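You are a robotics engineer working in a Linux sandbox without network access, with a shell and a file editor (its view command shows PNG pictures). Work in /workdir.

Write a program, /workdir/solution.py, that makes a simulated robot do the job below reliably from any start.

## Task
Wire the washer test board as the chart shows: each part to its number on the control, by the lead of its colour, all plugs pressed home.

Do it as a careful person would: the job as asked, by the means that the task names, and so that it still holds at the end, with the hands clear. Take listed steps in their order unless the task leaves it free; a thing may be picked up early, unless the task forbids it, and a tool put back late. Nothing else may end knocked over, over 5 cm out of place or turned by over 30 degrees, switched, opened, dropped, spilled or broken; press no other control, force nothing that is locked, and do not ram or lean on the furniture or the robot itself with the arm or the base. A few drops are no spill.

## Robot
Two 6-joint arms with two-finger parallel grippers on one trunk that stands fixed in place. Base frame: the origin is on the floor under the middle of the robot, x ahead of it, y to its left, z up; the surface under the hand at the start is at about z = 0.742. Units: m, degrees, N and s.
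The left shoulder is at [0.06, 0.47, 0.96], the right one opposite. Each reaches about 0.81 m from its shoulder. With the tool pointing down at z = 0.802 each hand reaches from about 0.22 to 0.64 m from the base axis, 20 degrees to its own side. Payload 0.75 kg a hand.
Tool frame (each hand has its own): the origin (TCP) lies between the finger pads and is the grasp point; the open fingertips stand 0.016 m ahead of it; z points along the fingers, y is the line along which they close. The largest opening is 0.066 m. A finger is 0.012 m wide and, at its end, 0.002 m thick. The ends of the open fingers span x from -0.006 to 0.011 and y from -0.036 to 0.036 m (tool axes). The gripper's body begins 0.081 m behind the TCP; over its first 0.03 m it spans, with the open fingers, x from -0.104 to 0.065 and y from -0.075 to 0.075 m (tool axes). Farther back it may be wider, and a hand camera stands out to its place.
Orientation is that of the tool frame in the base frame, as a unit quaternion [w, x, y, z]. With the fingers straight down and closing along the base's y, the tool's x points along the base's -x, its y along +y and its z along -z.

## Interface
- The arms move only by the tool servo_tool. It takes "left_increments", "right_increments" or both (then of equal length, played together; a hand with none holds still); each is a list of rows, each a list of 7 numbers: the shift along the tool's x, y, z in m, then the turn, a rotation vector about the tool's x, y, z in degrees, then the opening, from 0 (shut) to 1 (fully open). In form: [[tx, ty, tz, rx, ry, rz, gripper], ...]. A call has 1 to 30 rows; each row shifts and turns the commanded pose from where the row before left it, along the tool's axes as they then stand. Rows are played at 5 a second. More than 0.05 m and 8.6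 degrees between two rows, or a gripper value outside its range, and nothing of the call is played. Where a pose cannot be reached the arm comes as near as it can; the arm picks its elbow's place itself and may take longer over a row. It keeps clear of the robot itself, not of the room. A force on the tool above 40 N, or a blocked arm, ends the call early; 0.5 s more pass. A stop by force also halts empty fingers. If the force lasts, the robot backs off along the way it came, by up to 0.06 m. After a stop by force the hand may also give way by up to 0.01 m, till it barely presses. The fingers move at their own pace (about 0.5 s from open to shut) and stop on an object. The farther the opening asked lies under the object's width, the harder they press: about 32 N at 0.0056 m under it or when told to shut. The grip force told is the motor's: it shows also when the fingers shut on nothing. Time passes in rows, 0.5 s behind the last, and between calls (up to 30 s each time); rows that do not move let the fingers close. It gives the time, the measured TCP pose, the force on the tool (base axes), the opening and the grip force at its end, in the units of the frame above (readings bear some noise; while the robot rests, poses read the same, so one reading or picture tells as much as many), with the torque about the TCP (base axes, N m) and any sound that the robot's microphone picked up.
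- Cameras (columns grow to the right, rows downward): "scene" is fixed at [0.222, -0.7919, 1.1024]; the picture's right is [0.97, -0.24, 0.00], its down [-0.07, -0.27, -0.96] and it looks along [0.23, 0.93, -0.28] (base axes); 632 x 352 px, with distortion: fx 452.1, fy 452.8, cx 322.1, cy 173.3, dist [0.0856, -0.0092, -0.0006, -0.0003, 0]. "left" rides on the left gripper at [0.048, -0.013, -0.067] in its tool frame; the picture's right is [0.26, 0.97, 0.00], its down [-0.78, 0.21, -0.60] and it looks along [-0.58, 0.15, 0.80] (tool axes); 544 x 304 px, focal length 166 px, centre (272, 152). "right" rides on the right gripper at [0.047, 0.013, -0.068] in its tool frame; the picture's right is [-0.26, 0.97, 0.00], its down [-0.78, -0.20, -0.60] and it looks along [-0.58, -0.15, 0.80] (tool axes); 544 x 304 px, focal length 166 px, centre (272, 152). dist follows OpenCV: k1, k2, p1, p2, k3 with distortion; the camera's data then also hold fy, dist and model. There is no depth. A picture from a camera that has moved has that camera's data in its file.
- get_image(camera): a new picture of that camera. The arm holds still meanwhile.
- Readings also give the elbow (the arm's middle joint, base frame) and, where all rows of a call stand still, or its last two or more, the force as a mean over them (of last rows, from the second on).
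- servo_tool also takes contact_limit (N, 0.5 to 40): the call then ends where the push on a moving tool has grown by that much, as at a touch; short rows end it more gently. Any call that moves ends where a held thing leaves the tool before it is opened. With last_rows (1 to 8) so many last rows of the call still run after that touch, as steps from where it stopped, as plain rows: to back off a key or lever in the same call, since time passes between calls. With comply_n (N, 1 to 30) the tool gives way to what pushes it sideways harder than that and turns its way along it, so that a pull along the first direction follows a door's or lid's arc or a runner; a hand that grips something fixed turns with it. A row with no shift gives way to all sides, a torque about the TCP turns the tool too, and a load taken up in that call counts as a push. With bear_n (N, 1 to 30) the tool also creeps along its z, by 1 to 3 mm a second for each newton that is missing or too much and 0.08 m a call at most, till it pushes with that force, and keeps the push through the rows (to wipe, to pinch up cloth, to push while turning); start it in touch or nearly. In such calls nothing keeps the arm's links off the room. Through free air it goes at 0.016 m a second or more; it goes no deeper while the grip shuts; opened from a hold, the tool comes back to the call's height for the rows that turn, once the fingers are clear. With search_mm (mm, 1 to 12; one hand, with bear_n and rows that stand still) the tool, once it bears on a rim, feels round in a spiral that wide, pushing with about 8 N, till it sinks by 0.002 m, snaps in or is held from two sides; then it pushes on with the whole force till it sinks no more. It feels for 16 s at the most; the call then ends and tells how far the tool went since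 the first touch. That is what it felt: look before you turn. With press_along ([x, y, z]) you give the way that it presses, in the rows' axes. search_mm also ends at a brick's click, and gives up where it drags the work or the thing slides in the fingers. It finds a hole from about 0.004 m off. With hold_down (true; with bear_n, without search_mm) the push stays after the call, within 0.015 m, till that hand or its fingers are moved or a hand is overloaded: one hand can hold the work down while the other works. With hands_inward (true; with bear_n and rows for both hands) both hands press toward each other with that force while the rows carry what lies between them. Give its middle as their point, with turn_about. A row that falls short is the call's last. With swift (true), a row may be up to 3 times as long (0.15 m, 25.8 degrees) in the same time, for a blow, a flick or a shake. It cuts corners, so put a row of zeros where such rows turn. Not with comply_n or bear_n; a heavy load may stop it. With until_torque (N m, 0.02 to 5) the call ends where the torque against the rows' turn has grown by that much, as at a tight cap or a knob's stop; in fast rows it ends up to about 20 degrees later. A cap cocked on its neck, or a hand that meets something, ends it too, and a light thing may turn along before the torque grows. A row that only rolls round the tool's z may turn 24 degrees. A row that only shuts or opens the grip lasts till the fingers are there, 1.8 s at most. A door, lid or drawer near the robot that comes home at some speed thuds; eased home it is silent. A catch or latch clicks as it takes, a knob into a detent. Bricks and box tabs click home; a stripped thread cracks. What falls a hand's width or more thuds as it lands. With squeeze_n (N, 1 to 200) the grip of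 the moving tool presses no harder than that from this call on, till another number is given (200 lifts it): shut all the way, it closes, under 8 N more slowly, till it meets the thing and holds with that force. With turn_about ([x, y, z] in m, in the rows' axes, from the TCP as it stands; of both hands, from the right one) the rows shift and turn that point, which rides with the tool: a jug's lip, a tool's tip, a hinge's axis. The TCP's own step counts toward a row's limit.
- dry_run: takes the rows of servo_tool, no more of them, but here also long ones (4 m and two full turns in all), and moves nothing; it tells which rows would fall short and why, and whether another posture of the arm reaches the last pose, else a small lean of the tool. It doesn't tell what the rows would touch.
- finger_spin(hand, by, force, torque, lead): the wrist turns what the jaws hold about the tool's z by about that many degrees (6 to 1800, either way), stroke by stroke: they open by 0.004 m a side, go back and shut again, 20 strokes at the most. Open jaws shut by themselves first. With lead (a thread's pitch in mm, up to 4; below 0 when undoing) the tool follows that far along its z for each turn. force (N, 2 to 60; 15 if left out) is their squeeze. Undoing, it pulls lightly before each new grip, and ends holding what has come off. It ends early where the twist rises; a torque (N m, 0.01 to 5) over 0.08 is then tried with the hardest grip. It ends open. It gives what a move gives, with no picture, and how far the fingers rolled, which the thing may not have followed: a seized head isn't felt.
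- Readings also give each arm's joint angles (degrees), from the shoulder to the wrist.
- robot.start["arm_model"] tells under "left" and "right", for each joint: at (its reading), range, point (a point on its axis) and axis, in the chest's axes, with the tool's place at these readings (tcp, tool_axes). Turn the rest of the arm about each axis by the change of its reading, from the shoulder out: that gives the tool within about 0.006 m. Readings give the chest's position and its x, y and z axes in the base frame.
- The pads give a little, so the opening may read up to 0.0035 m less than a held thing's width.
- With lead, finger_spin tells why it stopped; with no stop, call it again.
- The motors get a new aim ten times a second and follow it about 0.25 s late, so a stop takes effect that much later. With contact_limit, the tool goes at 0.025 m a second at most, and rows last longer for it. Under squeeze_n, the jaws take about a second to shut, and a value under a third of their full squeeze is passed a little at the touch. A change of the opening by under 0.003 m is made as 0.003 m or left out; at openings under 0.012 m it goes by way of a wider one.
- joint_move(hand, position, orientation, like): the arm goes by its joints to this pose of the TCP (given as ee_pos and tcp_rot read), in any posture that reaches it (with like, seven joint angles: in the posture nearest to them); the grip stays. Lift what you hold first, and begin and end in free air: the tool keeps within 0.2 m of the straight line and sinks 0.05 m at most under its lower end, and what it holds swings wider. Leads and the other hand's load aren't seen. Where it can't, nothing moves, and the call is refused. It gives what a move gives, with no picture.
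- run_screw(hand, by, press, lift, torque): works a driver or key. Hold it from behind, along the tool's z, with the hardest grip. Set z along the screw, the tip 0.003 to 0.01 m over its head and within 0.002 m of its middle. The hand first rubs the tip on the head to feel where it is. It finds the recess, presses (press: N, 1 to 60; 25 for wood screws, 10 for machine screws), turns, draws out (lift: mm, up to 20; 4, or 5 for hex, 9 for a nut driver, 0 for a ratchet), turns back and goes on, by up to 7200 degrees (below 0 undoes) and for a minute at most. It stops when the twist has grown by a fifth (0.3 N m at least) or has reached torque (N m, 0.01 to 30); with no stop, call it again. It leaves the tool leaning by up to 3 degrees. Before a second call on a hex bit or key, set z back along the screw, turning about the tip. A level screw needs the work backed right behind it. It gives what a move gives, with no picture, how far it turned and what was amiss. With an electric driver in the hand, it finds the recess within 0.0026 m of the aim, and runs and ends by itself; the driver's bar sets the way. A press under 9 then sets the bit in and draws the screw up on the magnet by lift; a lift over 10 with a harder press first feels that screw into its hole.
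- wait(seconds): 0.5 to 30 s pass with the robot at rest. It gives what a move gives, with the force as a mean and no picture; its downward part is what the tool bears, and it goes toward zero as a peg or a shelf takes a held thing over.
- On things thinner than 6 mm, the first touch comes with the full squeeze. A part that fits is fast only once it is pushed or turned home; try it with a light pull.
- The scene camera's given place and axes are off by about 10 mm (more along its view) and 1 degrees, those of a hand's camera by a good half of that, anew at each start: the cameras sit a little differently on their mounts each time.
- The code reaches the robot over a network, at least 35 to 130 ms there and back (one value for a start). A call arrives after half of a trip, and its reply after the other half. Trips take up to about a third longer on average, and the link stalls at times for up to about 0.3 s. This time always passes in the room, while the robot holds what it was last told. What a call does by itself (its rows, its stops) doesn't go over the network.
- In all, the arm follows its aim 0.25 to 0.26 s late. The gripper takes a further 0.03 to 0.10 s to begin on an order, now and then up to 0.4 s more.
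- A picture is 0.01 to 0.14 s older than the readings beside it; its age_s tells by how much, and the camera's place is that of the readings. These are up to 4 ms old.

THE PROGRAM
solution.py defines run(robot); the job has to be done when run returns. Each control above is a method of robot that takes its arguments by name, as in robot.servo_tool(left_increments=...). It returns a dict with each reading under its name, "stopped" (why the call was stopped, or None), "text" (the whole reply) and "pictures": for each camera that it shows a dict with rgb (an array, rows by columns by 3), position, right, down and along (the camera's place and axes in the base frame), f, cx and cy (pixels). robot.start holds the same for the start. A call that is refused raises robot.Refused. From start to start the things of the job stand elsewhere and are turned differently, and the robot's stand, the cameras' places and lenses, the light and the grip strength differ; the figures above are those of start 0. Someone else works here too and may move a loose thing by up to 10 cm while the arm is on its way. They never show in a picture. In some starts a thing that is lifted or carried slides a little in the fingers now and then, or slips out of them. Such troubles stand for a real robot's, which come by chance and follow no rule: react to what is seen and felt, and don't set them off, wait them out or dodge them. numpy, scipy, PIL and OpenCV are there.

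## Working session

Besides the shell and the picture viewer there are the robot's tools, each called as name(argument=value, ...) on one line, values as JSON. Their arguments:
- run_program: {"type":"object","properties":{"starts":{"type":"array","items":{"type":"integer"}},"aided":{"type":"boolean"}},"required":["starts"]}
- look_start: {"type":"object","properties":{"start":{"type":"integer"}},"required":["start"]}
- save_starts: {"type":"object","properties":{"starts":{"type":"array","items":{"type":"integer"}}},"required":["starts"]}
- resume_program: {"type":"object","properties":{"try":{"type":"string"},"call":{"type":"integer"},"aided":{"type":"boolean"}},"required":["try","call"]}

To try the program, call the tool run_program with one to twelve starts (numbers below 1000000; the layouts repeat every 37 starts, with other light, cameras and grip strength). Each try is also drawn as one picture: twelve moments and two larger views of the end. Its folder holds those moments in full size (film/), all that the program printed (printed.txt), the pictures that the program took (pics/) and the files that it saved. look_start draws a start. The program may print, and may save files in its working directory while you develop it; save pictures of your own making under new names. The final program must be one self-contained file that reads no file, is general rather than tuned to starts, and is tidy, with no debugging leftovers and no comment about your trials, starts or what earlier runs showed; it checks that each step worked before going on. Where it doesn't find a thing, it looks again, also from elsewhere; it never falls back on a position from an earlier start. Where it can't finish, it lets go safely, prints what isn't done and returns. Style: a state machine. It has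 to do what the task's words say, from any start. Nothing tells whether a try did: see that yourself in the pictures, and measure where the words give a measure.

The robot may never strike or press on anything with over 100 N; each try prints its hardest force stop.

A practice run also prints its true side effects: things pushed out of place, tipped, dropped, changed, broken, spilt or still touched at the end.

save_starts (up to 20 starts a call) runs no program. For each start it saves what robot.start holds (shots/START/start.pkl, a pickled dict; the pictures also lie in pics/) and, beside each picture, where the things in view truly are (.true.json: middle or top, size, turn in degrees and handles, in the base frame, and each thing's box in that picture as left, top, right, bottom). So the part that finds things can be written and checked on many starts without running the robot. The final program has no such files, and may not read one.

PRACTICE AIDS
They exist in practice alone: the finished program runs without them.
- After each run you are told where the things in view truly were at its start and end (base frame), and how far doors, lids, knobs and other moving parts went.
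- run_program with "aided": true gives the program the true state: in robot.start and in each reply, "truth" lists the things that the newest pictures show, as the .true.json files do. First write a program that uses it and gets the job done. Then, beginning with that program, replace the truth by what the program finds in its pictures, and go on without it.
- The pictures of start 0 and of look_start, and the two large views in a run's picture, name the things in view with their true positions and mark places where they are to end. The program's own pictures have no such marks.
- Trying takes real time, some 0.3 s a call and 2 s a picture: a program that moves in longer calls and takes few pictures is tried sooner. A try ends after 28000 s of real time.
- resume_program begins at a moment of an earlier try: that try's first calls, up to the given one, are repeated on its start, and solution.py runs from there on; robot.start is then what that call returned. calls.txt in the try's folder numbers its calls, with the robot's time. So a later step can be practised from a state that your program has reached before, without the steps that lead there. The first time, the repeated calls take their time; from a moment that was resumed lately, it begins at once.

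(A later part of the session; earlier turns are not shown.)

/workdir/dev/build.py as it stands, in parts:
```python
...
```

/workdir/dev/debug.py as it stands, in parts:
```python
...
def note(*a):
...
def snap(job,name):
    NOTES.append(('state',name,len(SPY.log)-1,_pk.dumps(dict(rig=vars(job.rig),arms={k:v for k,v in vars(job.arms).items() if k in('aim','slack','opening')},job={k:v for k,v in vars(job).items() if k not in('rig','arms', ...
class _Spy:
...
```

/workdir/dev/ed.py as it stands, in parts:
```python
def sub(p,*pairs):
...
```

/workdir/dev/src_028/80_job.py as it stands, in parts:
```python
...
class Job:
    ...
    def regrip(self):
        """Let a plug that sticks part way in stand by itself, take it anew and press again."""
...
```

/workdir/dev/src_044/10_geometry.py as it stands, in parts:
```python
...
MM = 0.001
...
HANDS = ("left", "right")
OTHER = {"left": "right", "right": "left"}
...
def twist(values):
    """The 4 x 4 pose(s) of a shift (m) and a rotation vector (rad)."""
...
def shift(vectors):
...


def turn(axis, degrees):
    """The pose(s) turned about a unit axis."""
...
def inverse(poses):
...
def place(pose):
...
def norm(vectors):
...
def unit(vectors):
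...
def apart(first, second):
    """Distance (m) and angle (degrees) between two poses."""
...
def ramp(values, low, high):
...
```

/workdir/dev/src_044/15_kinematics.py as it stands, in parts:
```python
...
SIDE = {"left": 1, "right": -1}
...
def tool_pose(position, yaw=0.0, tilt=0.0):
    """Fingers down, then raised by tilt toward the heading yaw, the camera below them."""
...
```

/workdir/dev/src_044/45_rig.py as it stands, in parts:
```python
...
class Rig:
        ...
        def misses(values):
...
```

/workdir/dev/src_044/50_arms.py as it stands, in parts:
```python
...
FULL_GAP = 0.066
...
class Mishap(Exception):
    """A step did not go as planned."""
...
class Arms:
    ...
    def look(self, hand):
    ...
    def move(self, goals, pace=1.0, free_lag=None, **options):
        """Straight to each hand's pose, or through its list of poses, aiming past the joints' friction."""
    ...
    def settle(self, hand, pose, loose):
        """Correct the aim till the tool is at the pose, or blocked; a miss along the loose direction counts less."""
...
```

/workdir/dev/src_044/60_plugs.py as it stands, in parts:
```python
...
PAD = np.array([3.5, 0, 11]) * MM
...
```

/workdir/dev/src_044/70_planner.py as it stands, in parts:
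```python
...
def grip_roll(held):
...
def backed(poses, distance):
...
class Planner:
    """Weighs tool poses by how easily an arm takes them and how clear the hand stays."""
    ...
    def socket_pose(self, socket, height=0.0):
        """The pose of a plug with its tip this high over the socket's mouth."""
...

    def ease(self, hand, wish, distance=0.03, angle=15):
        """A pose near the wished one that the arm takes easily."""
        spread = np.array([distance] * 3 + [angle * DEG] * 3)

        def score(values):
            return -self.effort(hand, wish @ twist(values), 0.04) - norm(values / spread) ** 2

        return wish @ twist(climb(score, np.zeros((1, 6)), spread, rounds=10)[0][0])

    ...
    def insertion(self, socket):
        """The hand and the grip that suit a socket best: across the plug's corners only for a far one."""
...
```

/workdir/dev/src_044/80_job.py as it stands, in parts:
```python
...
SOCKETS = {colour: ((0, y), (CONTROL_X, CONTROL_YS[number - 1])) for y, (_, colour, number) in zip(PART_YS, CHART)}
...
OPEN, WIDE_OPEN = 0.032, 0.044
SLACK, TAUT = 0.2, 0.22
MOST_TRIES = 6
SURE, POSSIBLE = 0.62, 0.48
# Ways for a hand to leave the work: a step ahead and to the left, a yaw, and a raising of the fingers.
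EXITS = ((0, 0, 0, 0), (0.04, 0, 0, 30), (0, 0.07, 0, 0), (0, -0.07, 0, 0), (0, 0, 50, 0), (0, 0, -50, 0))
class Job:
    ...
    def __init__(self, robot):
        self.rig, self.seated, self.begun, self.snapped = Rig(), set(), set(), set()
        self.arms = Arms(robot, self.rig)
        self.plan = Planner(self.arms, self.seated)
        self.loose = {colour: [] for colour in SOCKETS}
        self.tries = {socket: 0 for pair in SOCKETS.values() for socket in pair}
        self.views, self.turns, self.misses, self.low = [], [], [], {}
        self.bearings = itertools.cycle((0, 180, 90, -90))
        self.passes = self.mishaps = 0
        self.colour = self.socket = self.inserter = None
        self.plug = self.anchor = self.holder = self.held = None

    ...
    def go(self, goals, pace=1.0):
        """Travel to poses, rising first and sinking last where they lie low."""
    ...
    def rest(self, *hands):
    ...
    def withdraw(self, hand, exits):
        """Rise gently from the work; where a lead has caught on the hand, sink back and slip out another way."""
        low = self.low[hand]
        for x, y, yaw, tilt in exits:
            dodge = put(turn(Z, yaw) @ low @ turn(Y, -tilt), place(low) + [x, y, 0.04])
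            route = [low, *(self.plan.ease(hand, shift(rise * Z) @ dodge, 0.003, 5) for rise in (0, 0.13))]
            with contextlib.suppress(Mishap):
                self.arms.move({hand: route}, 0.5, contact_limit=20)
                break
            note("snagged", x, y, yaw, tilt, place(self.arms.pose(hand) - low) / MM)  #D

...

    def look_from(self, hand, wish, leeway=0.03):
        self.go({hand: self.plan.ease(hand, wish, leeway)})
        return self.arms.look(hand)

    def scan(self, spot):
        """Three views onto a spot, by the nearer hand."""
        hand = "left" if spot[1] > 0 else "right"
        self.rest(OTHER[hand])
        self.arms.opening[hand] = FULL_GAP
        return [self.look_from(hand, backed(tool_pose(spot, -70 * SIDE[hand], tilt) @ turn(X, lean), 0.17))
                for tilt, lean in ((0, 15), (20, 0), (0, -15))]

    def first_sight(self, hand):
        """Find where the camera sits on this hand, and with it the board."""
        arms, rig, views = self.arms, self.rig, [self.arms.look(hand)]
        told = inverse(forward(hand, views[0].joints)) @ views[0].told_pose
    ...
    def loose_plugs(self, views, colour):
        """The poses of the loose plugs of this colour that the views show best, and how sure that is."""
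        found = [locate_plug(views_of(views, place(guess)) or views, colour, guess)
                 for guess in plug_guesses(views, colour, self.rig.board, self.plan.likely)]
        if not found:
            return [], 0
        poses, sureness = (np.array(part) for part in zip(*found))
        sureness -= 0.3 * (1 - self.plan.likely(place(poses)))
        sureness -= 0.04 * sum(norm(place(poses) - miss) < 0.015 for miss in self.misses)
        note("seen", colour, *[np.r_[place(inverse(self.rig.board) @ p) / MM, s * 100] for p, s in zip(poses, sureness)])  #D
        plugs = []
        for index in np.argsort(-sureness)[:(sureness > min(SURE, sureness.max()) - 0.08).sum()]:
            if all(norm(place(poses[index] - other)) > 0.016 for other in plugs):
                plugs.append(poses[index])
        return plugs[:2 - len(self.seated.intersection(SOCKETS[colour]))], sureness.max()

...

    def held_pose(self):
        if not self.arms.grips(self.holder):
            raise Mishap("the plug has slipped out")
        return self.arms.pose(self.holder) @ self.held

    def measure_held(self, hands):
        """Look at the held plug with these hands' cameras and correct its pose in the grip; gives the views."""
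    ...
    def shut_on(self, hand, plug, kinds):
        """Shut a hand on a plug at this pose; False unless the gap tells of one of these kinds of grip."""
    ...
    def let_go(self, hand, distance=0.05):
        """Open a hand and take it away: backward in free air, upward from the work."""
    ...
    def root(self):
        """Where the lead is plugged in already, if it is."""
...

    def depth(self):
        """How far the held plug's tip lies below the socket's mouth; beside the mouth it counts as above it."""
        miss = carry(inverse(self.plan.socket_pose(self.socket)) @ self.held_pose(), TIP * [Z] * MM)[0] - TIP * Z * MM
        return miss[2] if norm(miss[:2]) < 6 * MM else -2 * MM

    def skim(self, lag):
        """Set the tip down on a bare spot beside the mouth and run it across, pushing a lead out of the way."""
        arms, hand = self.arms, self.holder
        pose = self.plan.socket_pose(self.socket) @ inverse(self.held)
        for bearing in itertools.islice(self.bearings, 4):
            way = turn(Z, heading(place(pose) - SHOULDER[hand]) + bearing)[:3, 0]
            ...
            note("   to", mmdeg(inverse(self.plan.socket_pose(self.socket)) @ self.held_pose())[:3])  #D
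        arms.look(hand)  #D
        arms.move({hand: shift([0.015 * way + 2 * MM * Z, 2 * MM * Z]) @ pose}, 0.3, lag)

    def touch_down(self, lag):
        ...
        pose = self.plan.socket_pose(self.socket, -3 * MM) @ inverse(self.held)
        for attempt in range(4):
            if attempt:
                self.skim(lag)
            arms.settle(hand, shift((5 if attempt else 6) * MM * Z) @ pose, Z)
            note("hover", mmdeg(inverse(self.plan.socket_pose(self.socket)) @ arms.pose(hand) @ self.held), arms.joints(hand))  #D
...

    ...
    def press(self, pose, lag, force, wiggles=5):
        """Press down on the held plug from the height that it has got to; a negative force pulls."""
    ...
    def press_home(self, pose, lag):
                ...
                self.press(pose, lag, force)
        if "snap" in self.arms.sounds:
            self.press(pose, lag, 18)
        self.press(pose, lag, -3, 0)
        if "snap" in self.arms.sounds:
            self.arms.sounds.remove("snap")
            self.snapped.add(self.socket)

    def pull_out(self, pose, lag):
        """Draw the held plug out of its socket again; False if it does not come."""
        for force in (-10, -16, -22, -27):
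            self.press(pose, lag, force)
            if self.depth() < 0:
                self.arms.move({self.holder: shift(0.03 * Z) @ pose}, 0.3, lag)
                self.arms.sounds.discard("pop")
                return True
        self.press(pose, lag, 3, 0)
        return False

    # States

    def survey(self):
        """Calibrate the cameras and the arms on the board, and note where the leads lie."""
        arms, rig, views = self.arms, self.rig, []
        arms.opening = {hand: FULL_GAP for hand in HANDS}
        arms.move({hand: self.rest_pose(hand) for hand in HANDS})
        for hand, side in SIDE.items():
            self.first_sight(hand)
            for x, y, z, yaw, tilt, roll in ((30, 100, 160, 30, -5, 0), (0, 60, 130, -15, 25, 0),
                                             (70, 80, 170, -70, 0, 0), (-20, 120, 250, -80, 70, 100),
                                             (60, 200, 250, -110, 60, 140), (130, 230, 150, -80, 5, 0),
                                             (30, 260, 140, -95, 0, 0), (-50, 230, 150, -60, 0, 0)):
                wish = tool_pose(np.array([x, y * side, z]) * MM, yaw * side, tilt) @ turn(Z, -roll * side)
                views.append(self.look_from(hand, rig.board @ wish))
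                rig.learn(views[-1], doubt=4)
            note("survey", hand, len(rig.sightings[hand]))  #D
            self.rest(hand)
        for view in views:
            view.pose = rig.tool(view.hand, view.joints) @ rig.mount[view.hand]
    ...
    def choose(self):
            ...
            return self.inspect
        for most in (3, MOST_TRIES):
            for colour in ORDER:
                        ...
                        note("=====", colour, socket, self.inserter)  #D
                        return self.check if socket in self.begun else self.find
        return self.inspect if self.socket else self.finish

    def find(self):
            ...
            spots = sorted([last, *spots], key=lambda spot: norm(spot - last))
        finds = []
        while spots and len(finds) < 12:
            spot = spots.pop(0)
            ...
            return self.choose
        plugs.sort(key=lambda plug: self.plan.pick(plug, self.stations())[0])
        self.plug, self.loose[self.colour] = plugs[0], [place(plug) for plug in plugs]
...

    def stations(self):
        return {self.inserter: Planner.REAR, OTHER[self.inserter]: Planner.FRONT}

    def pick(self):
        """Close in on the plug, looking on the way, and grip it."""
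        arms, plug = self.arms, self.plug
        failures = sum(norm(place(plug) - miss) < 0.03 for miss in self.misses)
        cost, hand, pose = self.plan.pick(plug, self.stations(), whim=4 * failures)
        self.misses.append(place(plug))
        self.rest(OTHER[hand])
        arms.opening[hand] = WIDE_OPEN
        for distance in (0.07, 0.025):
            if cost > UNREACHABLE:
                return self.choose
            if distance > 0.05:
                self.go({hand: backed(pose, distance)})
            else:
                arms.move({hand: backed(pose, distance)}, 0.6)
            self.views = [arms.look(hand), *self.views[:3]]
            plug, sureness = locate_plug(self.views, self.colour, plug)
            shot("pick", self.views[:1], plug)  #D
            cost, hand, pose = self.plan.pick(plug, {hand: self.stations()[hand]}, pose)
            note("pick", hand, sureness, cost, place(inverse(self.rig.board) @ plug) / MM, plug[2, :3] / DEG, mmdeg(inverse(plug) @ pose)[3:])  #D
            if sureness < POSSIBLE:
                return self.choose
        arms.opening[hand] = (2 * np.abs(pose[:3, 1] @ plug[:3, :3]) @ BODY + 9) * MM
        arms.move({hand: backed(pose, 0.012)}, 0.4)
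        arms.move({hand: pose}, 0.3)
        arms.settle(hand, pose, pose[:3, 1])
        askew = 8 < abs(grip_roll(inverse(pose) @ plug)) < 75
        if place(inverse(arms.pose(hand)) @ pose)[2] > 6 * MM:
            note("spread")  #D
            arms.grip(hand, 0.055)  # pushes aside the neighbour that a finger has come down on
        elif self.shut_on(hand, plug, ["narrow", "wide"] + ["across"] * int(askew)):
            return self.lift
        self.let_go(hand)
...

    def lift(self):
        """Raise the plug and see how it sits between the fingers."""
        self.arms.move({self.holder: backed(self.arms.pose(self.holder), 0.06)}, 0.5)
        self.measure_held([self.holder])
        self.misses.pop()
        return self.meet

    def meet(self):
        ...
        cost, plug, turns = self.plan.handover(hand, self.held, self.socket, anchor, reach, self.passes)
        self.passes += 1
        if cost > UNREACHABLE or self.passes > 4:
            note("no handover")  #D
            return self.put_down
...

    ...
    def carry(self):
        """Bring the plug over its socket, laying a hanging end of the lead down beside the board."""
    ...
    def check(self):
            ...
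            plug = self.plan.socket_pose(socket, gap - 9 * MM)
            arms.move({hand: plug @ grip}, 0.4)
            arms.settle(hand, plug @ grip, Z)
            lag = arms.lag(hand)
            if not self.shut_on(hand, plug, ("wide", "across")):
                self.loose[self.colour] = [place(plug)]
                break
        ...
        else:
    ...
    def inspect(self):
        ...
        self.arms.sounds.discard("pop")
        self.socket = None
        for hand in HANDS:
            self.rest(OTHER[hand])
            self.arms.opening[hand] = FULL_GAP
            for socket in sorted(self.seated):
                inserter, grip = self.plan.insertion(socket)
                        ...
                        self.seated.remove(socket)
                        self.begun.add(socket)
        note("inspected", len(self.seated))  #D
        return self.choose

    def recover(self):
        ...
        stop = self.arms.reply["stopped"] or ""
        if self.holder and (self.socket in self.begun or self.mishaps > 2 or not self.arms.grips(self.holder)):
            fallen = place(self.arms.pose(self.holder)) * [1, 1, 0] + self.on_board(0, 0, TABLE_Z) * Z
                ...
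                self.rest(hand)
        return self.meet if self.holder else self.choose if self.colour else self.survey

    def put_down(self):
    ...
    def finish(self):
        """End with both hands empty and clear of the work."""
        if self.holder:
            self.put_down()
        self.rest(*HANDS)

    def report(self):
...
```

```bash
cd /workdir && cat > /tmp/e1.py <<'EOF'
exec(open('/workdir/dev/ed.py').read())
J='80_job.py'
sub(J,
('''            route = [low, *(self.plan.ease(hand, shift(rise * Z) @ dodge, 0.003, 5) for rise in (0, 0.13))]
            with contextlib.suppress(Mishap):
                self.arms.move({hand: route}, 0.5, contact_limit=20)''',
'''            route = [low, self.plan.ease(hand, dodge, 0.003, 5), self.plan.ease(hand, shift(0.13 * Z) @ dodge, 0.01, 8)]
            with contextlib.suppress(Mishap):
                self.arms.move({hand: route}, 0.5, contact_limit=28)'''),
('''        """Three views onto a spot, by the nearer hand."""
        hand = "left" if spot[1] > 0 else "right"
        self.rest(OTHER[hand])
        self.arms.opening[hand] = FULL_GAP
        return [self.look_from(hand, backed(tool_pose(spot, -70 * SIDE[hand], tilt) @ turn(X, lean), 0.17))
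                for tilt, lean in ((0, 15), (20, 0), (0, -15))]
''','''        """Three views onto a spot, by the nearer hand; over the board it stays above the leads' arches."""
        hand = "left" if spot[1] > 0 else "right"
        self.rest(OTHER[hand])
        self.arms.opening[hand] = FULL_GAP
        distance = 0.2 - 0.07 * ramp(abs((spot - place(self.rig.board)) @ self.rig.board[:3, 1]), 0.13, 0.22)
        stand_off = shift(distance * np.array([0.2, 0, -1]))
        return [self.look_from(hand, tool_pose(spot, yaw * SIDE[hand], tilt) @ turn(X, lean) @ stand_off, 0.02)
                for yaw, tilt, lean in itertools.islice(self.angles, 3)]
'''),
('''        self.bearings = itertools.cycle((0, 180, 90, -90))
''','''        self.bearings, self.angles = itertools.cycle((0, 180, 90, -90)), itertools.cycle(VIEW_ANGLES)
'''),
('''# Ways for a hand to leave''','''# Yaw, tilt and lean of a hand that looks onto a spot.
VIEW_ANGLES = ((-70, 0, 17), (-70, 20, 0), (-70, 0, -17), (-50, 15, 20), (-70, -5, 0), (-90, 15, -20))
# Ways for a hand to leave'''),
('''    def depth(self):
''','''    def depth(self, leeway=6 * MM):
'''),
('''norm(miss[:2]) < 6 * MM else''','''norm(miss[:2]) < leeway else'''),
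('''        arms.look(hand)  #D
        arms.move({hand: shift([0.015''','''        arms.move({hand: shift([0.015'''),
('''            arms.look(hand)  #D
            if self.depth() > -1.5 * MM:''','''            if self.depth(4 * MM) > -1.5 * MM:'''),
('''        if "snap" in self.arms.sounds:
            self.press(pose, lag, 18)
        self.press(pose, lag, -3, 0)
        if "snap" in self.arms.sounds:
            self.arms.sounds.remove("snap")''','''        if "snap" not in self.arms.sounds:
            self.press(pose, lag, -3, 0)
        if "snap" in self.arms.sounds:
            self.press(pose, lag, 18)
            self.press(pose, lag, -3, 0)
            self.arms.sounds.remove("snap")'''),
('''        plugs.sort(key=lambda plug: self.plan.pick(plug, self.stations())[0])''',
 '''        plugs.sort(key=lambda plug: self.plan.pick(plug, self.stations())[0] + 8 * self.failures(plug, 0.012))'''),
('''    def stations(self):
        return {self.inserter: Planner.REAR, OTHER[self.inserter]: Planner.FRONT}

''',''),
('''    def held_pose(self):
''','''    def stations(self):
        return {self.inserter: Planner.REAR, OTHER[self.inserter]: Planner.FRONT}

    def failures(self, poses, radius):
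        """How often a pick has failed this near to each pose."""
        return sum(norm(place(poses) - miss) < radius for miss in self.misses)

    def straddle(self, hand, pose, plug):
        """Bring the fingers down on both sides of a plug; where a neighbour is in the way, from behind or ahead."""
        arms, along = self.arms, unit(plug[:3, 2] * [1, 1, 0])
        station = (carry(pose, PAD[None])[0] - place(plug)) @ along
        arms.move({hand: backed(pose, 0.014)}, 0.4)
        lag = arms.lag(hand)
        for offset in (0, -0.022 - station, 0.026 - station):
            start = shift(offset * along) @ pose
            if offset:
                arms.move({hand: backed(np.array([pose, start]), 0.02)}, 0.4, lag)
            arms.move({hand: start}, 0.3, lag)
            arms.settle(hand, start, pose[:3, 1])
            note("straddle", offset, place(inverse(arms.pose(hand)) @ start) / MM)  #D
            if place(inverse(arms.pose(hand)) @ start)[2] < 6 * MM:
                if offset:
                    arms.move({hand: pose}, 0.15)
                    arms.settle(hand, pose, pose[:3, 1])
                return True
        return False

    def held_pose(self):
'''),
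('''0.04 * sum(norm(place(poses) - miss) < 0.015 for miss in self.misses)''','''0.04 * self.failures(poses, 0.015)'''),
('''        failures = sum(norm(place(plug) - miss) < 0.03 for miss in self.misses)
        cost, hand, pose = self.plan.pick(plug, self.stations(), whim=4 * failures)''',
'''        cost, hand, pose = self.plan.pick(plug, self.stations(), whim=4 * self.failures(plug, 0.018))'''),
('''        arms.move({hand: backed(pose, 0.012)}, 0.4)
        arms.move({hand: pose}, 0.3)
        arms.settle(hand, pose, pose[:3, 1])
        askew = 8 < abs(grip_roll(inverse(pose) @ plug)) < 75
        if place(inverse(arms.pose(hand)) @ pose)[2] > 6 * MM:
            note("spread")  #D
            arms.grip(hand, 0.055)  # pushes aside the neighbour that a finger has come down on
        elif self.shut_on(hand, plug, ["narrow", "wide"] + ["across"] * int(askew)):
''','''        askew = 8 < abs(grip_roll(inverse(pose) @ plug)) < 75
        if self.straddle(hand, pose, plug) and self.shut_on(hand, plug, ["narrow", "wide"] + ["across"] * int(askew)):
'''),
('''                        return self.check if socket in self.begun else self.find
        return self.inspect if self.socket else self.finish
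''','''                        if socket in self.begun:
                            return self.check
                        return self.unplug if self.lost[colour] >= 3 and self.root() is not None else self.find
        return self.finish
'''),
('''        self.views, self.turns, self.misses, self.low = [], [], [], {}
''','''        self.lost = {colour: 0 for colour in SOCKETS}
        self.views, self.turns, self.misses, self.low = [], [], [], {}
'''),
('''        finds = []
        while spots''','''        self.lost[self.colour] += 1
        finds = []
        while spots'''),
('''        self.misses.pop()
''','''        self.misses.pop()
        self.lost[self.colour] = 0
'''),
('''    def lift(self):
''','''    def unplug(self):
        """Where a lead's loose end is not to be had, draw the whole lead up by its seated plug."""
        self.socket, = self.seated.intersection(SOCKETS[self.colour])
        hand, grip = self.plan.insertion(self.socket)
        self.inserter, self.anchor, self.lost[self.colour] = hand, None, 1
        plug = self.plan.socket_pose(self.socket, -9 * MM)
        self.face_socket(hand, grip)
        lag = self.seize(hand, plug, grip)
        if not self.holder:
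            self.let_go(hand)
            return self.inspect
        self.seated.remove(self.socket)
        self.begun.add(self.socket)
        if not self.pull_out(plug @ grip, lag):
            return self.check
        self.arms.move({hand: [self.plan.ease(hand, shift(rise * Z) @ plug @ grip, 0.02, 40) for rise in (0.1, 0.33)]}, 0.4)
        return self.carry

    def lift(self):
'''),
('''                self.arms.move({self.holder: shift(0.03 * Z) @ pose}, 0.3, lag)
                self.arms.sounds.discard("pop")
                return True
        self.press(pose, lag, 3, 0)
        return False
''','''                self.arms.move({self.holder: shift(0.03 * Z) @ pose}, 0.3, lag)
                self.arms.sounds.discard("pop")
                self.begun.remove(self.socket)
                return True
        self.press(pose, lag, 3, 0)
        return False

    def face_socket(self, hand, grip):
        """Open a hand, and bring it over the socket unless it is there."""
        pose = self.plan.socket_pose(self.socket) @ grip
        self.rest(OTHER[hand])
        self.holder = None
        self.arms.grip(hand, OPEN)
        if apart(self.arms.pose(hand), pose)[0] > 0.03:
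            self.go({hand: backed(pose, 0.05)})
            self.arms.move({hand: backed(pose, 0.015)}, 0.4)

    def seize(self, hand, plug, grip):
        """Shut a hand on a plug that stands in the socket; gives the arm's lag."""
        self.arms.move({hand: plug @ grip}, 0.4)
        self.arms.settle(hand, plug @ grip, Z)
        lag = self.arms.lag(hand)
        self.shut_on(hand, plug, ("wide", "across"))
        return lag
'''),
('''        self.rest(OTHER[hand])
        for attempt in range(4):
            self.holder, grip = None, self.plan.regrip(hand, socket)
            arms.grip(hand, OPEN)
            if apart(arms.pose(hand), self.plan.socket_pose(socket) @ grip)[0] > 0.03:
                self.go({hand: backed(self.plan.socket_pose(socket) @ grip, 0.05)})
                arms.move({hand: backed(self.plan.socket_pose(socket) @ grip, 0.015)}, 0.4)
''','''        for attempt in range(4):
            grip = self.plan.regrip(hand, socket)
            self.face_socket(hand, grip)
'''),
('''            arms.move({hand: plug @ grip}, 0.4)
            arms.settle(hand, plug @ grip, Z)
            lag = arms.lag(hand)
            if not self.shut_on(hand, plug, ("wide", "across")):
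''','''            lag = self.seize(hand, plug, grip)
            if not self.holder:
'''),
('''                self.passes += 1
                self.begun.remove(socket)
''','''                self.passes += 1
'''),
('''        self.socket = None
        for hand in HANDS:
            self.rest(OTHER[hand])
            self.arms.opening[hand] = FULL_GAP
''','''        for hand in HANDS:
            self.rest(OTHER[hand])
            self.arms.opening[hand] = OPEN
'''),
('''                        self.begun.add(socket)
        note("inspected"''','''                        self.begun.add(socket)
                    self.arms.move({hand: self.plan.ease(hand, shift(0.1 * Z) @ wish, 0.01, 8)}, 0.5)
        note("inspected"'''),
('''self.socket in self.begun or self.mishaps > 2 or''','''self.socket in self.begun or self.mishaps > 4 or'''),
('''        return self.meet if self.holder else self.choose if self.colour else self.survey
''','''        if self.holder:
            return self.meet if self.mishaps < 3 else self.put_down
        return self.choose if self.colour else self.survey
'''),
('MOST_TRIES = 6','MOST_TRIES = 8'),
)
EOF
python3 /tmp/e1.py && sed -i "s/'views','bearings'/'views','bearings','angles'/" dev/debug.py && python3 dev/build.py --debug && grep -n "def check" -A38 src/80_job.py | head -60
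```

```text
1708 lines
543:    def check(self):
544-        """Let the plug stand and see if it is home; else press anew, and pull it out if a lead is caught under it."""
545-        arms, hand, socket = self.arms, self.holder or self.inserter, self.socket
546-        for attempt in range(4):
547-            grip = self.plan.regrip(hand, socket)
548-            self.face_socket(hand, grip)
549-            gap = seat_gap(arms.look(hand), self.rig.board, socket)
550-            if gap is None:
551-                gap = 1.7 * MM if socket in self.snapped else 4.5 * MM
552-            if gap < (1.3 + 0.3 * attempt if socket in self.snapped else attempt - 2) * MM:
553-                self.seated.add(socket)
554-                break
555-            plug = self.plan.socket_pose(socket, gap - 9 * MM)
556-            lag = self.seize(hand, plug, grip)
557-            if not self.holder:
558-                self.loose[self.colour] = [place(plug)]
559-                break
560-            if attempt >= 3 - (socket in self.snapped) and self.passes < 5 and self.pull_out(plug @ grip, lag):
561-                self.passes += 1
562-                self.anchor = place(plug) - 0.1 * Z if self.root() is None else self.root()
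563-                return self.carry
564-            self.press_home(plug @ grip, lag)
565-        else:
566-            self.let_go(hand)
567-            return self.choose
568-        self.begun.remove(socket)
569-        self.let_go(hand)
570-        return self.choose
571-
572-    def inspect(self):
573-        """Look at each seated plug; one that is gone or has come up is taken in hand again."""
574-        self.arms.sounds.discard("pop")
575-        for hand in HANDS:
576-            self.rest(OTHER[hand])
577-            self.arms.opening[hand] = OPEN
578-            for socket in sorted(self.seated):
579-                inserter, grip = self.plan.insertion(socket)
580-                if inserter == hand and self.tries[socket] < MOST_TRIES:
581-                    wish = backed(self.plan.socket_pose(socket, 0.02) @ grip, 0.035)
```

```bash
cd /workdir && cat > /tmp/e2.py <<'EOF'
exec(open('/workdir/dev/ed.py').read())
sub('80_job.py',('for most in (3, MOST_TRIES)','for most in (4, MOST_TRIES)'),('self.lost[colour] >= 3','self.lost[colour] >= 2'),('hand, None, 1\n','hand, None, 0\n'))
EOF
python3 /tmp/e2.py && python3 dev/build.py --debug --set '
ORDER=("green",)
_f=Job.find
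def _g(s):
    Job.find=_f
    return s.unplug
Job.find=_g' --resume runs/041_start133 279
```

```text
resume state runs/041_start133 find log index 279
1719 lines
```

resume_program(try="041_start133", call=279, aided=true)

```text
start 133: the program ran to its end; ended at 923 s after 263 calls; force stops 2, the hardest at 62 N; side effects: none; picture: runs/045_start133/film.png
truly, at the start (base frame, m): yellow lead middle [0.487, 0.471, 0.746]; yellow plug middle [0.526, 0.373, 0.748], turned -147.0 degrees; yellow plug middle [0.567, 0.4, 0.748], turned -142.0 degrees; red lead middle [0.416, -0.291, 0.744]; red plug middle [0.43, -0.187, 0.748], turned -21.0 degrees; red plug middle [0.475, -0.204, 0.748], turned -21.0 degrees; blue lead middle [0.261, 0.421, 0.744]; blue plug middle [0.314, 0.329, 0.748], turned -137.0 degrees; blue plug middle [0.349, 0.361, 0.748], turned -137.0 degrees; green lead middle [0.638, -0.241, 0.744]; green plug middle [0.626, -0.136, 0.748], turned -7.0 degrees; green plug middle [0.674, -0.142, 0.748], turned -7.0 degrees; black lead middle [0.459, 0.484, 0.746]; black plug middle [0.417, 0.386, 0.748], turned 168.0 degrees; black plug middle [0.458, 0.379, 0.748], turned 165.0 degrees
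truly, at the end (base frame, m): yellow lead middle [0.487, 0.471, 0.746]; yellow plug middle [0.526, 0.373, 0.748], turned -147.0 degrees; yellow plug middle [0.567, 0.4, 0.748], turned -142.0 degrees; red lead middle [0.416, -0.291, 0.744]; red plug middle [0.43, -0.187, 0.748], turned -21.0 degrees; red plug middle [0.475, -0.204, 0.748], turned -21.0 degrees; blue lead middle [0.261, 0.421, 0.744]; blue plug middle [0.314, 0.329, 0.748], turned -137.0 degrees; blue plug middle [0.349, 0.361, 0.748], turned -137.0 degrees; green lead middle [0.549, -0.001, 0.799]; green plug middle [0.451, 0.03, 0.801], turned 97.0 degrees; green plug middle [0.641, 0.002, 0.753], turned -56.0 degrees; black lead middle [0.459, 0.484, 0.746]; black plug middle [0.417, 0.386, 0.748], turned 168.0 degrees; black plug middle [0.458, 0.379, 0.748], turned 165.0 degrees
In find: a pose was out of reach
Not done: the yellow lead is not plugged into the coin drop.
Not done: the yellow lead is not plugged into control 2.
Not done: the red lead is not plugged into the door lock.
Not done: the red lead is not plugged into control 1.
Not done: the blue lead is not plugged into the water valve.
Not done: the blue lead is not plugged into control 4.
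Not done: the green lead is not plugged into control 5.
Not done: the black lead is not plugged into the drain pump.
Not done: the black lead is not plugged into control 3.
real 369 s, cpu 23 s, pics 89
```

```bash
cd /workdir && python3 dev/tr.py 045_start133 0 263 | cut -c1-190 | head -60
```

```text
7 t503 shut right 16.9 [4.5 0.2 13.8] 32.2 0.25
8 t506 pressed -10 False [-0.8 0.7 7.4 -0.1 -0.5 -0.1] [-0.4 2.0 0.0]
9 t509 pressed -16 False [-0.9 0.8 7.5 0.0 -0.7 -0.2] [-2.3 0.6 -3.6]
10 t512 pressed -22 False [-0.9 0.8 7.3 0.0 -0.6 -0.2] [-0.1 4.6 -8.0]
11 t515 pressed -27 False [-2.4 0.8 5.8 -0.1 -0.9 -0.2] [-4.7 -4.0 -8.8]
14 t519 seat (0, -72) 2.35 0.759
19 t524 shut right 16.9 [5.0 0.2 13.5] 35 -0.00358
20 t528 pressed 13 False [-0.2 -0.1 7.9 0.7 -0.1 -0.1] [-1.6 -0.1 13.2]
21 t531 pressed 19 False [-0.0 -0.2 7.9 0.7 -0.3 0.0] [-1.0 -1.5 16.8]
22 t534 pressed 24 False [-0.0 -0.2 8.0 0.8 -0.3 0.1] [-2.2 -2.2 23]
23 t537 pressed 28 False [0.2 -0.2 8.1 0.8 -0.3 0.0] [-3.4 -3.3 27]
24 t540 pressed 16 False [0.2 -0.2 8.3 0.7 -0.3 0.0] [-3.4 -4.1 17.4]
27 t544 seat (0, -72) 0.407 0.791
29 t552 ===== green (134.7, -104) right
31 t558 STOP out of reach
31 t558 MISHAP find a pose was out of reach
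34 t564 ===== green (134.7, -104) right
40 t571 seen green [187 -123 -36 49] [179 -112 -28 29] [183 -114 -30 37] [-19.6 -96 -29 29] [178 -108 -23 33] TRUE [  2 -77  13] t2 [ 188 -130  -33] t78
46 t578 seen green [170 -86 7.0 36] [184 -116 -36 45] [183 -117 -36 43] [169 -90 6.8 36] [179 -108 -24 44] TRUE [  2 -77  13] t2 [ 188 -130  -33] t78
52 t585 seen green [185 -118 -30 47] [183 -109 -29 35] [189 -121 -33 41] [179 -106 -21 30] [188 -125 -37 38] TRUE [  2 -77  13] t2 [ 188 -130  -33] t78
65 t604 seen green [191 -107 -40 50] [189 -115 -36 49] [180 -133 -26 42] [172 -148 -18.5 38] TRUE [  2 -77  13] t2 [ 188 -130  -33] t78
72 t614 seen green [187 -120 -35 47] [184 -112 -31 41] [186 -120 -36 46] [185 -105 -29 42] [182 -110 -23 40] TRUE [  2 -77  13] t2 [ 188 -130  -33] t78
99 t654 ===== green (134.7, -104) right
107 t665 shut right 16.8 [4.1 0.1 13.3] 32.3 -0.236
108 t668 pressed -10 False [0.2 0.2 8.2 0.1 -0.2 0.2] [-8.8 -13.1 -6.9]
109 t671 pressed -16 False [-0.0 0.4 8.4 0.3 -0.3 -0.1] [-2.1 0.8 -6.4]
110 t674 pressed -22 False [-0.3 0.7 7.8 0.2 -0.3 -0.1] [-7.9 -10.5 -10.6]
111 t677 pressed -27 False [-1.2 0.4 7.2 0.1 -0.4 0.0] [-8.0 -10.6 -12.9]
114 t681 seat (0, -72) 2.48 0.789
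118 t685 shut right 16.9 [6.8 -0.7 15.3] 30 -0.224
119 t689 pressed 13 False [-0.0 -0.6 7.7 -0.2 -0.6 -0.3] [0.2 1.0 12.5]
120 t692 pressed 19 False [0.0 -0.6 7.8 0.1 -0.6 -0.1] [-1.9 -2.6 18.0]
121 t695 pressed 24 False [0.2 -0.6 7.9 0.2 -0.6 -0.2] [6.2 11.2 26]
122 t698 pressed 28 False [1.1 -0.3 8.3 0.3 -0.6 -0.3] [1.2 2.8 27]
123 t701 pressed 16 False [1.1 -0.3 8.5 0.2 -0.5 -0.4] [-3.0 -3.2 18.5]
126 t705 seat (0, -72) 0.175 0.775
128 t714 ===== green (134.7, -104) right
135 t724 seen green [185 -123 -37 37] [186 -124 -39 34] [186 -121 -34 48] [183 -115 -34 35] [184 -107 -30 33] TRUE [  2 -77  13] t0 [ 188 -130  -33] t78
141 t732 seen green [188 -124 -36 52] [180 -108 -21 39] [181 -109 -24 37] [181 -108 -28 25] [186 -115 -35 29] TRUE [  2 -77  13] t0 [ 188 -130  -33] t78
148 t743 seen green [190 -111 -39 46] [188 -115 -36 41] TRUE [  2 -77  13] t0 [ 188 -130  -33] t78
155 t754 seen green [186 -119 -34 41] [186 -114 -31 40] [187 -122 -35 47] [185 -110 -30 36] [184 -112 -29 36] TRUE [  2 -77  13] t0 [ 188 -130  -33] t78
188 t802 ===== green (134.7, -104) right
194 t809 seen green [171 -85 11.4 28] [187 -121 -36 34] [173 -94 1.6 40] [187 -122 -39 35] [-23 -93 -27 11.3] TRUE [  2 -77  13] t0 [ 188 -130  -33] t78
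200 t815 seen green [186 -121 -32 46] [183 -115 -27 19.2] [185 -119 -29 33] [179 -108 -18.1 28] [185 -115 -32 33] TRUE [  2 -77  13] t0 [ 188 -130  -33] t78
207 t827 seen green [188 -120 -35 55] [188 -117 -32 27] [191 -112 -37 25] [187 -112 -34 37] [147 -176 9.4 38] TRUE [  2 -77  13] t0 [ 188 -130  -33] t78
214 t838 seen green [186 -120 -35 34] [186 -116 -34 31] [160 -69 9.0 34] [178 -103 -19.4 36] [183 -117 -29 23] TRUE [  2 -77  13] t0 [ 188 -130  -33] t78
220 t847 seen green [17.9 -100 -13.0 25] [22 -105 -18.5 23] TRUE [  2 -77  13] t0 [ 188 -130  -33] t78
247 t886 ===== green (134.7, -104) right
253 t894 shut right 16.8 [5.3 0.0 15.1] 32.4 0.427
254 t898 pressed -10 False [-0.2 0.2 10.2 -0.3 0.1 0.5] [-7.5 -9.1 0.4]
255 t901 pressed -16 False [-0.3 0.5 9.8 -0.3 0.1 0.4] [-8.6 -12.5 -5.5]
256 t904 pressed -22 False [-1.1 0.6 8.3 -0.3 0.0 0.5] [-9.4 -12.5 -7.7]
257 t907 pressed -27 False [-1.6 0.6 7.8 -0.3 -0.1 0.4] [-8.9 -11.7 -13.1]
260 t911 seat (0, -72) 0.933 0.688
```

```bash
cd /workdir && cat dev/calls.py; python3 - <<'EOF'
import pickle,numpy as np
L,N=pickle.load(open('/workdir/runs/045_start133/log.pkl','rb'))
for i in (29,30,31,32): 
    o=L[i][2];print(i,L[i][0],o['right_ee_pos'],o['right_joint angles'],[l for l in o['text'].splitlines() if 'reach' in l or 'stop' in l])
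for run in ('045_start133','041_start133'):
  L,N=pickle.load(open('/workdir/runs/%s/log.pkl'%run,'rb'))
  for i,(n,k,o) in enumerate(L):
    if o.get('stopped'): print(run,i,o['stopped'][:150])
EOF
```

```text
"""calls.py run hand a b : tool pose (program's board frame), force, gap per call"""
exec(open('/workdir/dev/load.py').read())
run,h=sys.argv[1:3]
L,N=pickle.load(open(f'/workdir/runs/{run}/log.pkl','rb'))
for i in range(int(sys.argv[3]),int(sys.argv[4])+1):
    n,k,o=L[i]
    if h+'_increments' not in k: continue
    rig=Rig();vars(rig).update(pickle.loads([n for n in N if n[0]=='state' and n[2]<=i][-1][3])['rig'])
    j=np.delete(o[h+'_joint angles'],2);T=inverse(rig.board)@rig.tool(h,j)
    print(i,len(k[h+'_increments']),(place(T)*1000).round(1),'z',T[:3,2].round(2),'F',np.round(o[h+'_contact_force']),'gap %.1f/%.0f'%(o[h+'_finger_gap']*1000,k[h+'_increments'][-1][6]*66),j.round(),(o['stopped'] or '')[:17],*[l for l in o['text'].splitlines() if 'heard' in l])
29 servo_tool [0.4473, 0.0162, 0.9739] [59.3, 42.8, 0.0, 47.0, -26.9, 70.3, 58.0] ['stops so far: 2, the hardest at 62 N']
30 servo_tool [0.2928, -0.3872, 1.0175] [18.1, -19.7, 0.0, 118.4, 1.9, 82.7, 21.1] ['stops so far: 2, the hardest at 62 N']
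31 servo_tool [0.2921, -0.3878, 1.0174] [17.8, -19.8, 0.0, 118.5, 2.1, 82.7, 20.8] ['left hand out of reach, approached as far as the arm can: row 12 (row 12: the arm is stretched; short by 0.003 m and 1.0 degrees)', 'stops so far: 2, the hardest at 62 N']
32 servo_tool [0.2921, -0.3877, 1.0174] [17.8, -19.8, 0.0, 118.5, 2.1, 82.7, 20.8] ['stops so far: 2, the hardest at 62 N']
041_start133 154 stopped in row 1 (right hand): the force on the tool changed by as much as was asked; the commanded pose now lies on the row's line, as far along as t
041_start133 205 stopped in row 1 (right hand): the force on the tool changed by as much as was asked; the commanded pose now lies on the row's line, as far along as t
041_start133 272 stopped in row 1 (right hand): the force on the tool passed its limit at 62 N (the readings are from after the stop); the commanded pose is now the me
041_start133 273 stopped in row 7 (right hand): the force on the tool passed its limit at 41 N (the readings are from after the stop); the commanded pose is now the me
041_start133 915 stopped in row 6 (left hand): the arm was blocked; the commanded pose is now the measured one
041_start133 916 stopped in row 21 (left hand): the force on the tool changed by as much as was asked; the commanded pose now lies on the row's line, as far along as t
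041_start133 917 stopped in row 10 (left hand): the force on the tool changed by as much as was asked; the commanded pose now lies on the row's line, as far along as t
```

```bash
cd /workdir && python3 dev/tr.py 041_start133 250 279 | cut -c1-150; python3 dev/calls.py 041_start133 right 262 277
```

```text
250 t447 pressed 24 False [-4.9 3.3 5.6 0.4 1.1 0.2] [-5.7 -4.6 16.3]
251 t450 pressed 28 False [-5.0 3.5 5.6 0.6 0.6 0.3] [0.0 1.4 14.9]
252 t452 pressed 16 False [-5.5 3.6 6.0 0.6 0.6 0.2] [-6.2 -6.1 16.0]
254 t455 held right 0.665 74.7 [8.1 14.2] 51.7 moved 28.7 [0.3 -2.9] 5.43
256 t456 seat (134.7, -104) 5.17 0.799
264 t463 shut right 20.4 [6.8 -1.7 13.9] 47.2 32.5
265 t467 pressed 13 False [-1.9 1.3 9.0 0.8 0.5 1.1] [-7.4 -6.4 16.5]
266 t470 pressed 19 False [-2.6 2.0 10.5 1.3 1.1 1.2] [-12.3 -9.9 25]
267 t473 pressed 24 False [-3.2 2.3 13.4 1.2 1.4 1.3] [-11.4 -10.3 27]
270 t478 seat (134.7, -104) 4.85 0.754
271 t479 blocked [-4.7 -3.2 -10.9]
272 t480 STOP stopped in row 1 (right hand): the force on the tool passed its limit at 62 N (the readings are from after the stop)
272 t480 shut right 14.3 [-5.6 -0.7 10.4] 46.4 32.6
273 t482 STOP stopped in row 7 (right hand): the force on the tool passed its limit at 41 N (the readings are from after the stop)
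275 t483 seat (134.7, -104) 1.2 0.267
277 t485 shut right 0 [5.5 0.1 13.5] 44.9 32.2
279 t495 ===== green (134.7, -104) right
262 1 [ 132.2 -105.3   35.7] z [ 0.63  0.4  -0.66] F [2. 2. 2.] gap 32.2/32 [43. 59. 52. -8. 24. 13.] 
263 1 [ 128.5 -105.6   31.1] z [ 0.62  0.4  -0.68] F [-4. -4.  2.] gap 32.2/32 [43. 59. 52. -6. 25. 11.] 
264 2 [ 128.4 -105.9   29.9] z [ 0.62  0.39 -0.68] F [-3. -4.  3.] gap 20.4/0 [43. 59. 52. -6. 25. 11.] 
265 16 [ 132.2 -105.4   26.6] z [ 0.62  0.37 -0.69] F [-7. -6. 16.] gap 20.2/0 [43. 61. 49. -8. 27. 14.] 
266 13 [ 132.8 -104.3   25.6] z [ 0.61  0.37 -0.7 ] F [-12. -10.  25.] gap 20.2/0 [43. 61. 47. -8. 29. 13.] 
267 12 [ 133.8 -104.5   21.9] z [ 0.61  0.37 -0.7 ] F [-11. -10.  27.] gap 20.2/0 [43. 62. 46. -8. 29. 13.] 
268 14 [ 132.9 -104.4   21.9] z [ 0.64  0.39 -0.66] F [ 6.  7. -1.] gap 20.2/0 [ 43.  60.  51. -10.  22.  15.] 
269 2 [ 132.9 -104.4   21.9] z [ 0.64  0.39 -0.66] F [ 6.  7. -4.] gap 32.2/32 [ 43.  60.  51. -10.  22.  15.] 
271 1 [ 124.6 -109.6   20.1] z [ 0.61  0.39 -0.69] F [ 9.  9. -4.] gap 32.2/32 [43. 59. 54. -6. 24. 11.] 
272 2 [ 124.4 -112.8   24.5] z [ 0.61  0.39 -0.69] F [-7. -7.  2.] gap 14.3/0 [42. 58. 54. -5. 24. 10.] stopped in row 1 
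273 12 [ 123.9 -110.2   26.4] z [ 0.58  0.36 -0.73] F [-0. -2.  5.] gap 2.2/0 [43. 59. 50. -5. 30.  9.] stopped in row 7 
274 2 [ 122.9 -108.2   27. ] z [ 0.58  0.37 -0.73] F [-4. -2.  1.] gap 32.2/32 [43. 59. 50. -4. 30.  9.] 
276 1 [ 129.7 -106.7   29.5] z [ 0.6   0.37 -0.71] F [-8. -7.  1.] gap 32.2/32 [43. 60. 49. -6. 29. 11.] 
277 2 [ 133.5 -109.2   32.5] z [ 0.61  0.37 -0.7 ] F [-5. -6.  3.] gap 0.0/0 [43. 60. 48. -6. 29. 11.] 
```

```bash
cd /workdir && cat > /tmp/e3.py <<'EOF'
exec(open('/workdir/dev/ed.py').read())
sub('80_job.py',('(-10, -16, -22, -27)','(-16, -24, -31, -38, -45)'),
('''                self.arms.sounds.discard("pop")
                self.begun.remove(self.socket)
''','''                self.measure_held([self.holder])
                self.arms.sounds.discard("pop")
                self.begun.remove(self.socket)
'''),
('''        self.arms.move({hand: plug @ grip}, 0.4)
        self.arms.settle(hand, plug @ grip, Z)
        lag = self.arms.lag(hand)
''','''        for distance in (0.012, 0):
            self.arms.move({hand: backed(plug @ grip, distance)}, 0.4)
        if not self.arms.settle(hand, plug @ grip, Z):
            raise Mishap("the fingers do not get round the plug")
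        lag = self.arms.lag(hand)
'''),
('''    def look_from(self, hand, wish, leeway=0.03):
        self.go({hand: self.plan.ease(hand, wish, leeway)})
''','''    def look_from(self, hand, wish, *leeway):
        self.go({hand: self.plan.ease(hand, wish, *leeway)})
'''),
('''tilt) @ turn(X, lean) @ stand_off, 0.02)''','''tilt) @ turn(X, lean), 0.02, 15, stand_off)'''),
('''        hand, grip = self.plan.insertion(self.socket)
        self.inserter, self.anchor''','''        hand, grip = self.plan.insertion(self.socket)
        grip = shift(3 * MM * Z) @ grip
        self.inserter, self.anchor'''),
)
sub('70_planner.py',('''    def ease(self, hand, wish, distance=0.03, angle=15):
        """A pose near the wished one that the arm takes easily."""''','''    def ease(self, hand, wish, distance=0.03, angle=15, tool=np.eye(4)):
        """A pose that the arm takes easily, with the frame that bears the tool near the wished one."""'''),
('wish @ twist(values), 0.04)','wish @ twist(values) @ tool, 0.04)'),
('spread, rounds=10)[0][0])','spread, rounds=10)[0][0]) @ tool'))
EOF
python3 /tmp/e3.py && grep -n "def climb" -A22 src/*.py | cut -d- -f3- && python3 dev/build.py --debug --set '
ORDER=("green",)
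MOST_TRIES=4
_f=Job.find
def _g(s):
    Job.find=_f
    return s.unplug
Job.find=_g' --resume runs/041_start133 279
```

```text
src/20_edges.py:128:def climb(score, starts, spread, rounds=6, brood=60):
    """Random hill climbing from each row of starts; gives the rows and scores, best first."""
    random = np.random.default_rng(0)
    rows = np.arange(len(starts))
    for size in np.geomspace(1, 0.25, rounds):
        steps = random.normal(size=(len(starts), brood, len(spread))) * spread * size
        steps[:, 0] = 0
        trials = starts[:, None] + steps
        scores = score(trials.reshape(-1, len(spread))).reshape(-1, brood)
        starts = trials[rows, scores.argmax(1)]
    order = np.argsort(-scores.max(1))
    return starts[order], scores.max(1)[order]
resume state runs/041_start133 find log index 279
1724 lines
```

resume_program(try="041_start133", call=279, aided=true)

```text
start 133: the program ran to its end; ended at 728 s after 153 calls; force stops 0; side effects: none; picture: runs/046_start133/film.png
truly, at the start (base frame, m): yellow lead middle [0.487, 0.471, 0.746]; yellow plug middle [0.526, 0.373, 0.748], turned -147.0 degrees; yellow plug middle [0.567, 0.4, 0.748], turned -142.0 degrees; red lead middle [0.416, -0.291, 0.744]; red plug middle [0.43, -0.187, 0.748], turned -21.0 degrees; red plug middle [0.475, -0.204, 0.748], turned -21.0 degrees; blue lead middle [0.261, 0.421, 0.744]; blue plug middle [0.314, 0.329, 0.748], turned -137.0 degrees; blue plug middle [0.349, 0.361, 0.748], turned -137.0 degrees; green lead middle [0.638, -0.241, 0.744]; green plug middle [0.626, -0.136, 0.748], turned -7.0 degrees; green plug middle [0.674, -0.142, 0.748], turned -7.0 degrees; black lead middle [0.459, 0.484, 0.746]; black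 plug middle [0.417, 0.386, 0.748], turned 168.0 degrees; black plug middle [0.458, 0.379, 0.748], turned 165.0 degrees
truly, at the end (base frame, m): yellow lead middle [0.487, 0.471, 0.746]; yellow plug middle [0.526, 0.373, 0.748], turned -147.0 degrees; yellow plug middle [0.567, 0.4, 0.748], turned -142.0 degrees; red lead middle [0.416, -0.291, 0.744]; red plug middle [0.43, -0.187, 0.748], turned -21.0 degrees; red plug middle [0.475, -0.204, 0.748], turned -21.0 degrees; blue lead middle [0.261, 0.421, 0.744]; blue plug middle [0.314, 0.329, 0.748], turned -137.0 degrees; blue plug middle [0.349, 0.361, 0.748], turned -137.0 degrees; green lead middle [0.549, -0.001, 0.798]; green plug middle [0.45, 0.03, 0.799], turned 97.0 degrees; black lead middle [0.459, 0.484, 0.746]; black plug middle [0.417, 0.386, 0.748], turned 168.0 degrees; black plug middle [0.458, 0.379, 0.748], turned 165.0 degrees
Not done: the yellow lead is not plugged into the coin drop.
Not done: the yellow lead is not plugged into control 2.
Not done: the red lead is not plugged into the door lock.
Not done: the red lead is not plugged into control 1.
Not done: the blue lead is not plugged into the water valve.
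Not done: the blue lead is not plugged into control 4.
Not done: the green lead is not plugged into control 5.
Not done: the black lead is not plugged into the drain pump.
Not done: the black lead is not plugged into control 3.
real 210 s, cpu 20 s, pics 59
```

```bash
cd /workdir && python3 dev/tr.py 046_start133 0 32 | cut -c1-150; python3 dev/calls.py 046_start133 right 5 18
```

```text
6 t502 shut right 16.8 [4.1 0.7 12.2] 32.4 0.164
7 t506 pressed -16 False [-0.4 -0.0 9.0 -0.3 0.0 0.2] [-1.9 -1.4 -6.9]
8 t509 pressed -24 False [-0.6 0.2 8.6 -0.2 -0.2 0.1] [-4.8 -4.8 -13.1]
9 t512 pressed -31 False [-1.3 0.3 8.3 -0.3 -0.3 0.0] [-5.5 -4.3 -14.0]
10 t515 pressed -38 False [-2.7 0.7 6.9 -0.2 -0.6 -0.2] [-6.4 -4.5 -17.3]
11 t518 pressed -45 False [-2.9 0.7 6.7 -0.2 -0.7 -0.1] [-1.9 3.9 -22]
14 t523 seat (0, -72) 3.38 0.778
18 t527 shut right 16.9 [6.2 0.2 13.8] 34.8 -0.222
19 t531 pressed 13 False [0.4 0.3 8.2 0.4 -0.6 -0.3] [0.3 0.8 14.0]
20 t534 pressed 19 False [0.4 0.4 8.5 0.6 -0.6 -0.0] [-2.2 0.9 24]
21 t537 pressed 24 False [0.4 0.2 8.5 0.7 -0.6 0.1] [-2.7 -2.7 29]
22 t540 pressed 28 False [0.7 0.2 8.8 0.8 -0.6 -0.1] [-3.1 -4.1 28]
23 t543 pressed 16 False [0.8 -0.1 8.9 0.8 -0.6 -0.1] [-5.3 -5.6 22]
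26 t547 seat (0, -72) 0.579 0.753
28 t556 ===== green (134.7, -104) right
5 1 [ -2.8 -72.8  24.7] z [ 0.54  0.   -0.84] F [-4. -8.  2.] gap 32.0/32 [ 59.  55.  54. -30.  56.  69.] 
6 2 [ -2.9 -72.5  23.9] z [ 0.53  0.   -0.85] F [-5. -7.  3.] gap 16.8/0 [ 59.  55.  54. -30.  56.  69.] 
7 15 [ -2.4 -72.3  24.6] z [ 0.54  0.   -0.84] F [-2. -1. -7.] gap 16.8/0 [ 59.  55.  54. -30.  56.  70.] 
8 13 [ -2.7 -71.7  24.9] z [ 0.54  0.   -0.84] F [ -5.  -5. -13.] gap 16.8/0 [ 59.  55.  54. -30.  56.  70.] 
9 12 [ -2.1 -71.1  25.7] z [ 0.54  0.   -0.84] F [ -6.  -4. -14.] gap 16.9/0 [ 59.  55.  54. -30.  56.  70.] 
10 12 [ -1.2 -71.1  26.8] z [ 0.55  0.   -0.84] F [ -6.  -4. -17.] gap 16.9/0 [ 59.  55.  54. -31.  56.  70.] 
11 12 [ -0.9 -71.2  26.9] z [ 0.55  0.   -0.84] F [ -2.   4. -22.] gap 16.9/0 [ 59.  55.  54. -31.  56.  70.] 
12 18 [ -0.8 -71.7  28. ] z [ 0.55  0.   -0.84] F [-2. -6.  6.] gap 16.9/0 [ 59.  55.  54. -31.  56.  70.] 
13 2 [ -3.8 -73.7  18.4] z [ 0.53 -0.01 -0.85] F [1. 3. 4.] gap 31.7/32 [ 59.  56.  54. -30.  56.  70.] 
15 2 [-12.4 -73.   35.4] z [ 0.57 -0.01 -0.82] F [ 6.  9. -2.] gap 31.9/32 [ 60.  52.  58. -34.  55.  73.] 
16 2 [ -1.6 -72.2  35.8] z [ 0.58  0.01 -0.81] F [-5. -8.  2.] gap 31.9/32 [ 60.  53.  56. -34.  54.  72.] 
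17 1 [ -2.8 -71.7  30.7] z [ 0.57 -0.   -0.82] F [-5. -8.  1.] gap 31.9/32 [ 60.  54.  55. -34.  55.  72.] 
18 2 [ -3.  -72.1  29.9] z [ 0.57 -0.   -0.82] F [-4. -8.  2.] gap 16.9/0 [ 60.  54.  55. -34.  56.  72.] 
```

```bash
cd /workdir; for d in runs/0*; do if [ -f $d/log.pkl ]; then c=$(grep -a -o "heard[^\\n]\{0,80\}pop.\{0,60\}" $d/log.pkl | head -2); [ -n "$c" ] && echo $d $c; fi; done | cut -c1-250
```

```text
runs/014_start0 heard: pop heard: pop
runs/028_start37 heard: pop
runs/029_start59 heard: pop heard: pop
runs/033_start80 heard: pop heard: pop
```

```bash
cd /workdir && sed -i 's/(-16, -24, -31, -38, -45)/(-20, -32, -42, -50, -57)/' src/80_job.py && python3 - <<'EOF'
import pickle,numpy as np
for run in ('014_start0','028_start37','029_start59','033_start80'):
  L=pickle.load(open('/workdir/runs/%s/log.pkl'%run,'rb'))
  if isinstance(L,tuple): L=L[0]
  for i,(n,k,o) in enumerate(L):
    if 'heard: pop' in o.get('text',''): print(run,i,[x for x in k],o.get('left_contact_force'),o.get('right_contact_force'),(o.get('stopped') or '')[:100])
EOF
python3 dev/build.py --debug --set '
ORDER=("green",)
MOST_TRIES=4
def _g(s):
    Job.find=_h
    return s.unplug
_f=Job.find
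def _h(s):
    return _f(s) if s.loose["green"][0][0]<0.58 else None
Job.find=_g
Job.report=lambda s:None' --resume runs/041_start133 279
```

```text
resume state runs/041_start133 find log index 279
1727 linesTraceback (most recent call last):
  File "<stdin>", line 5, in <module>
ValueError: too many values to unpack (expected 3)
```

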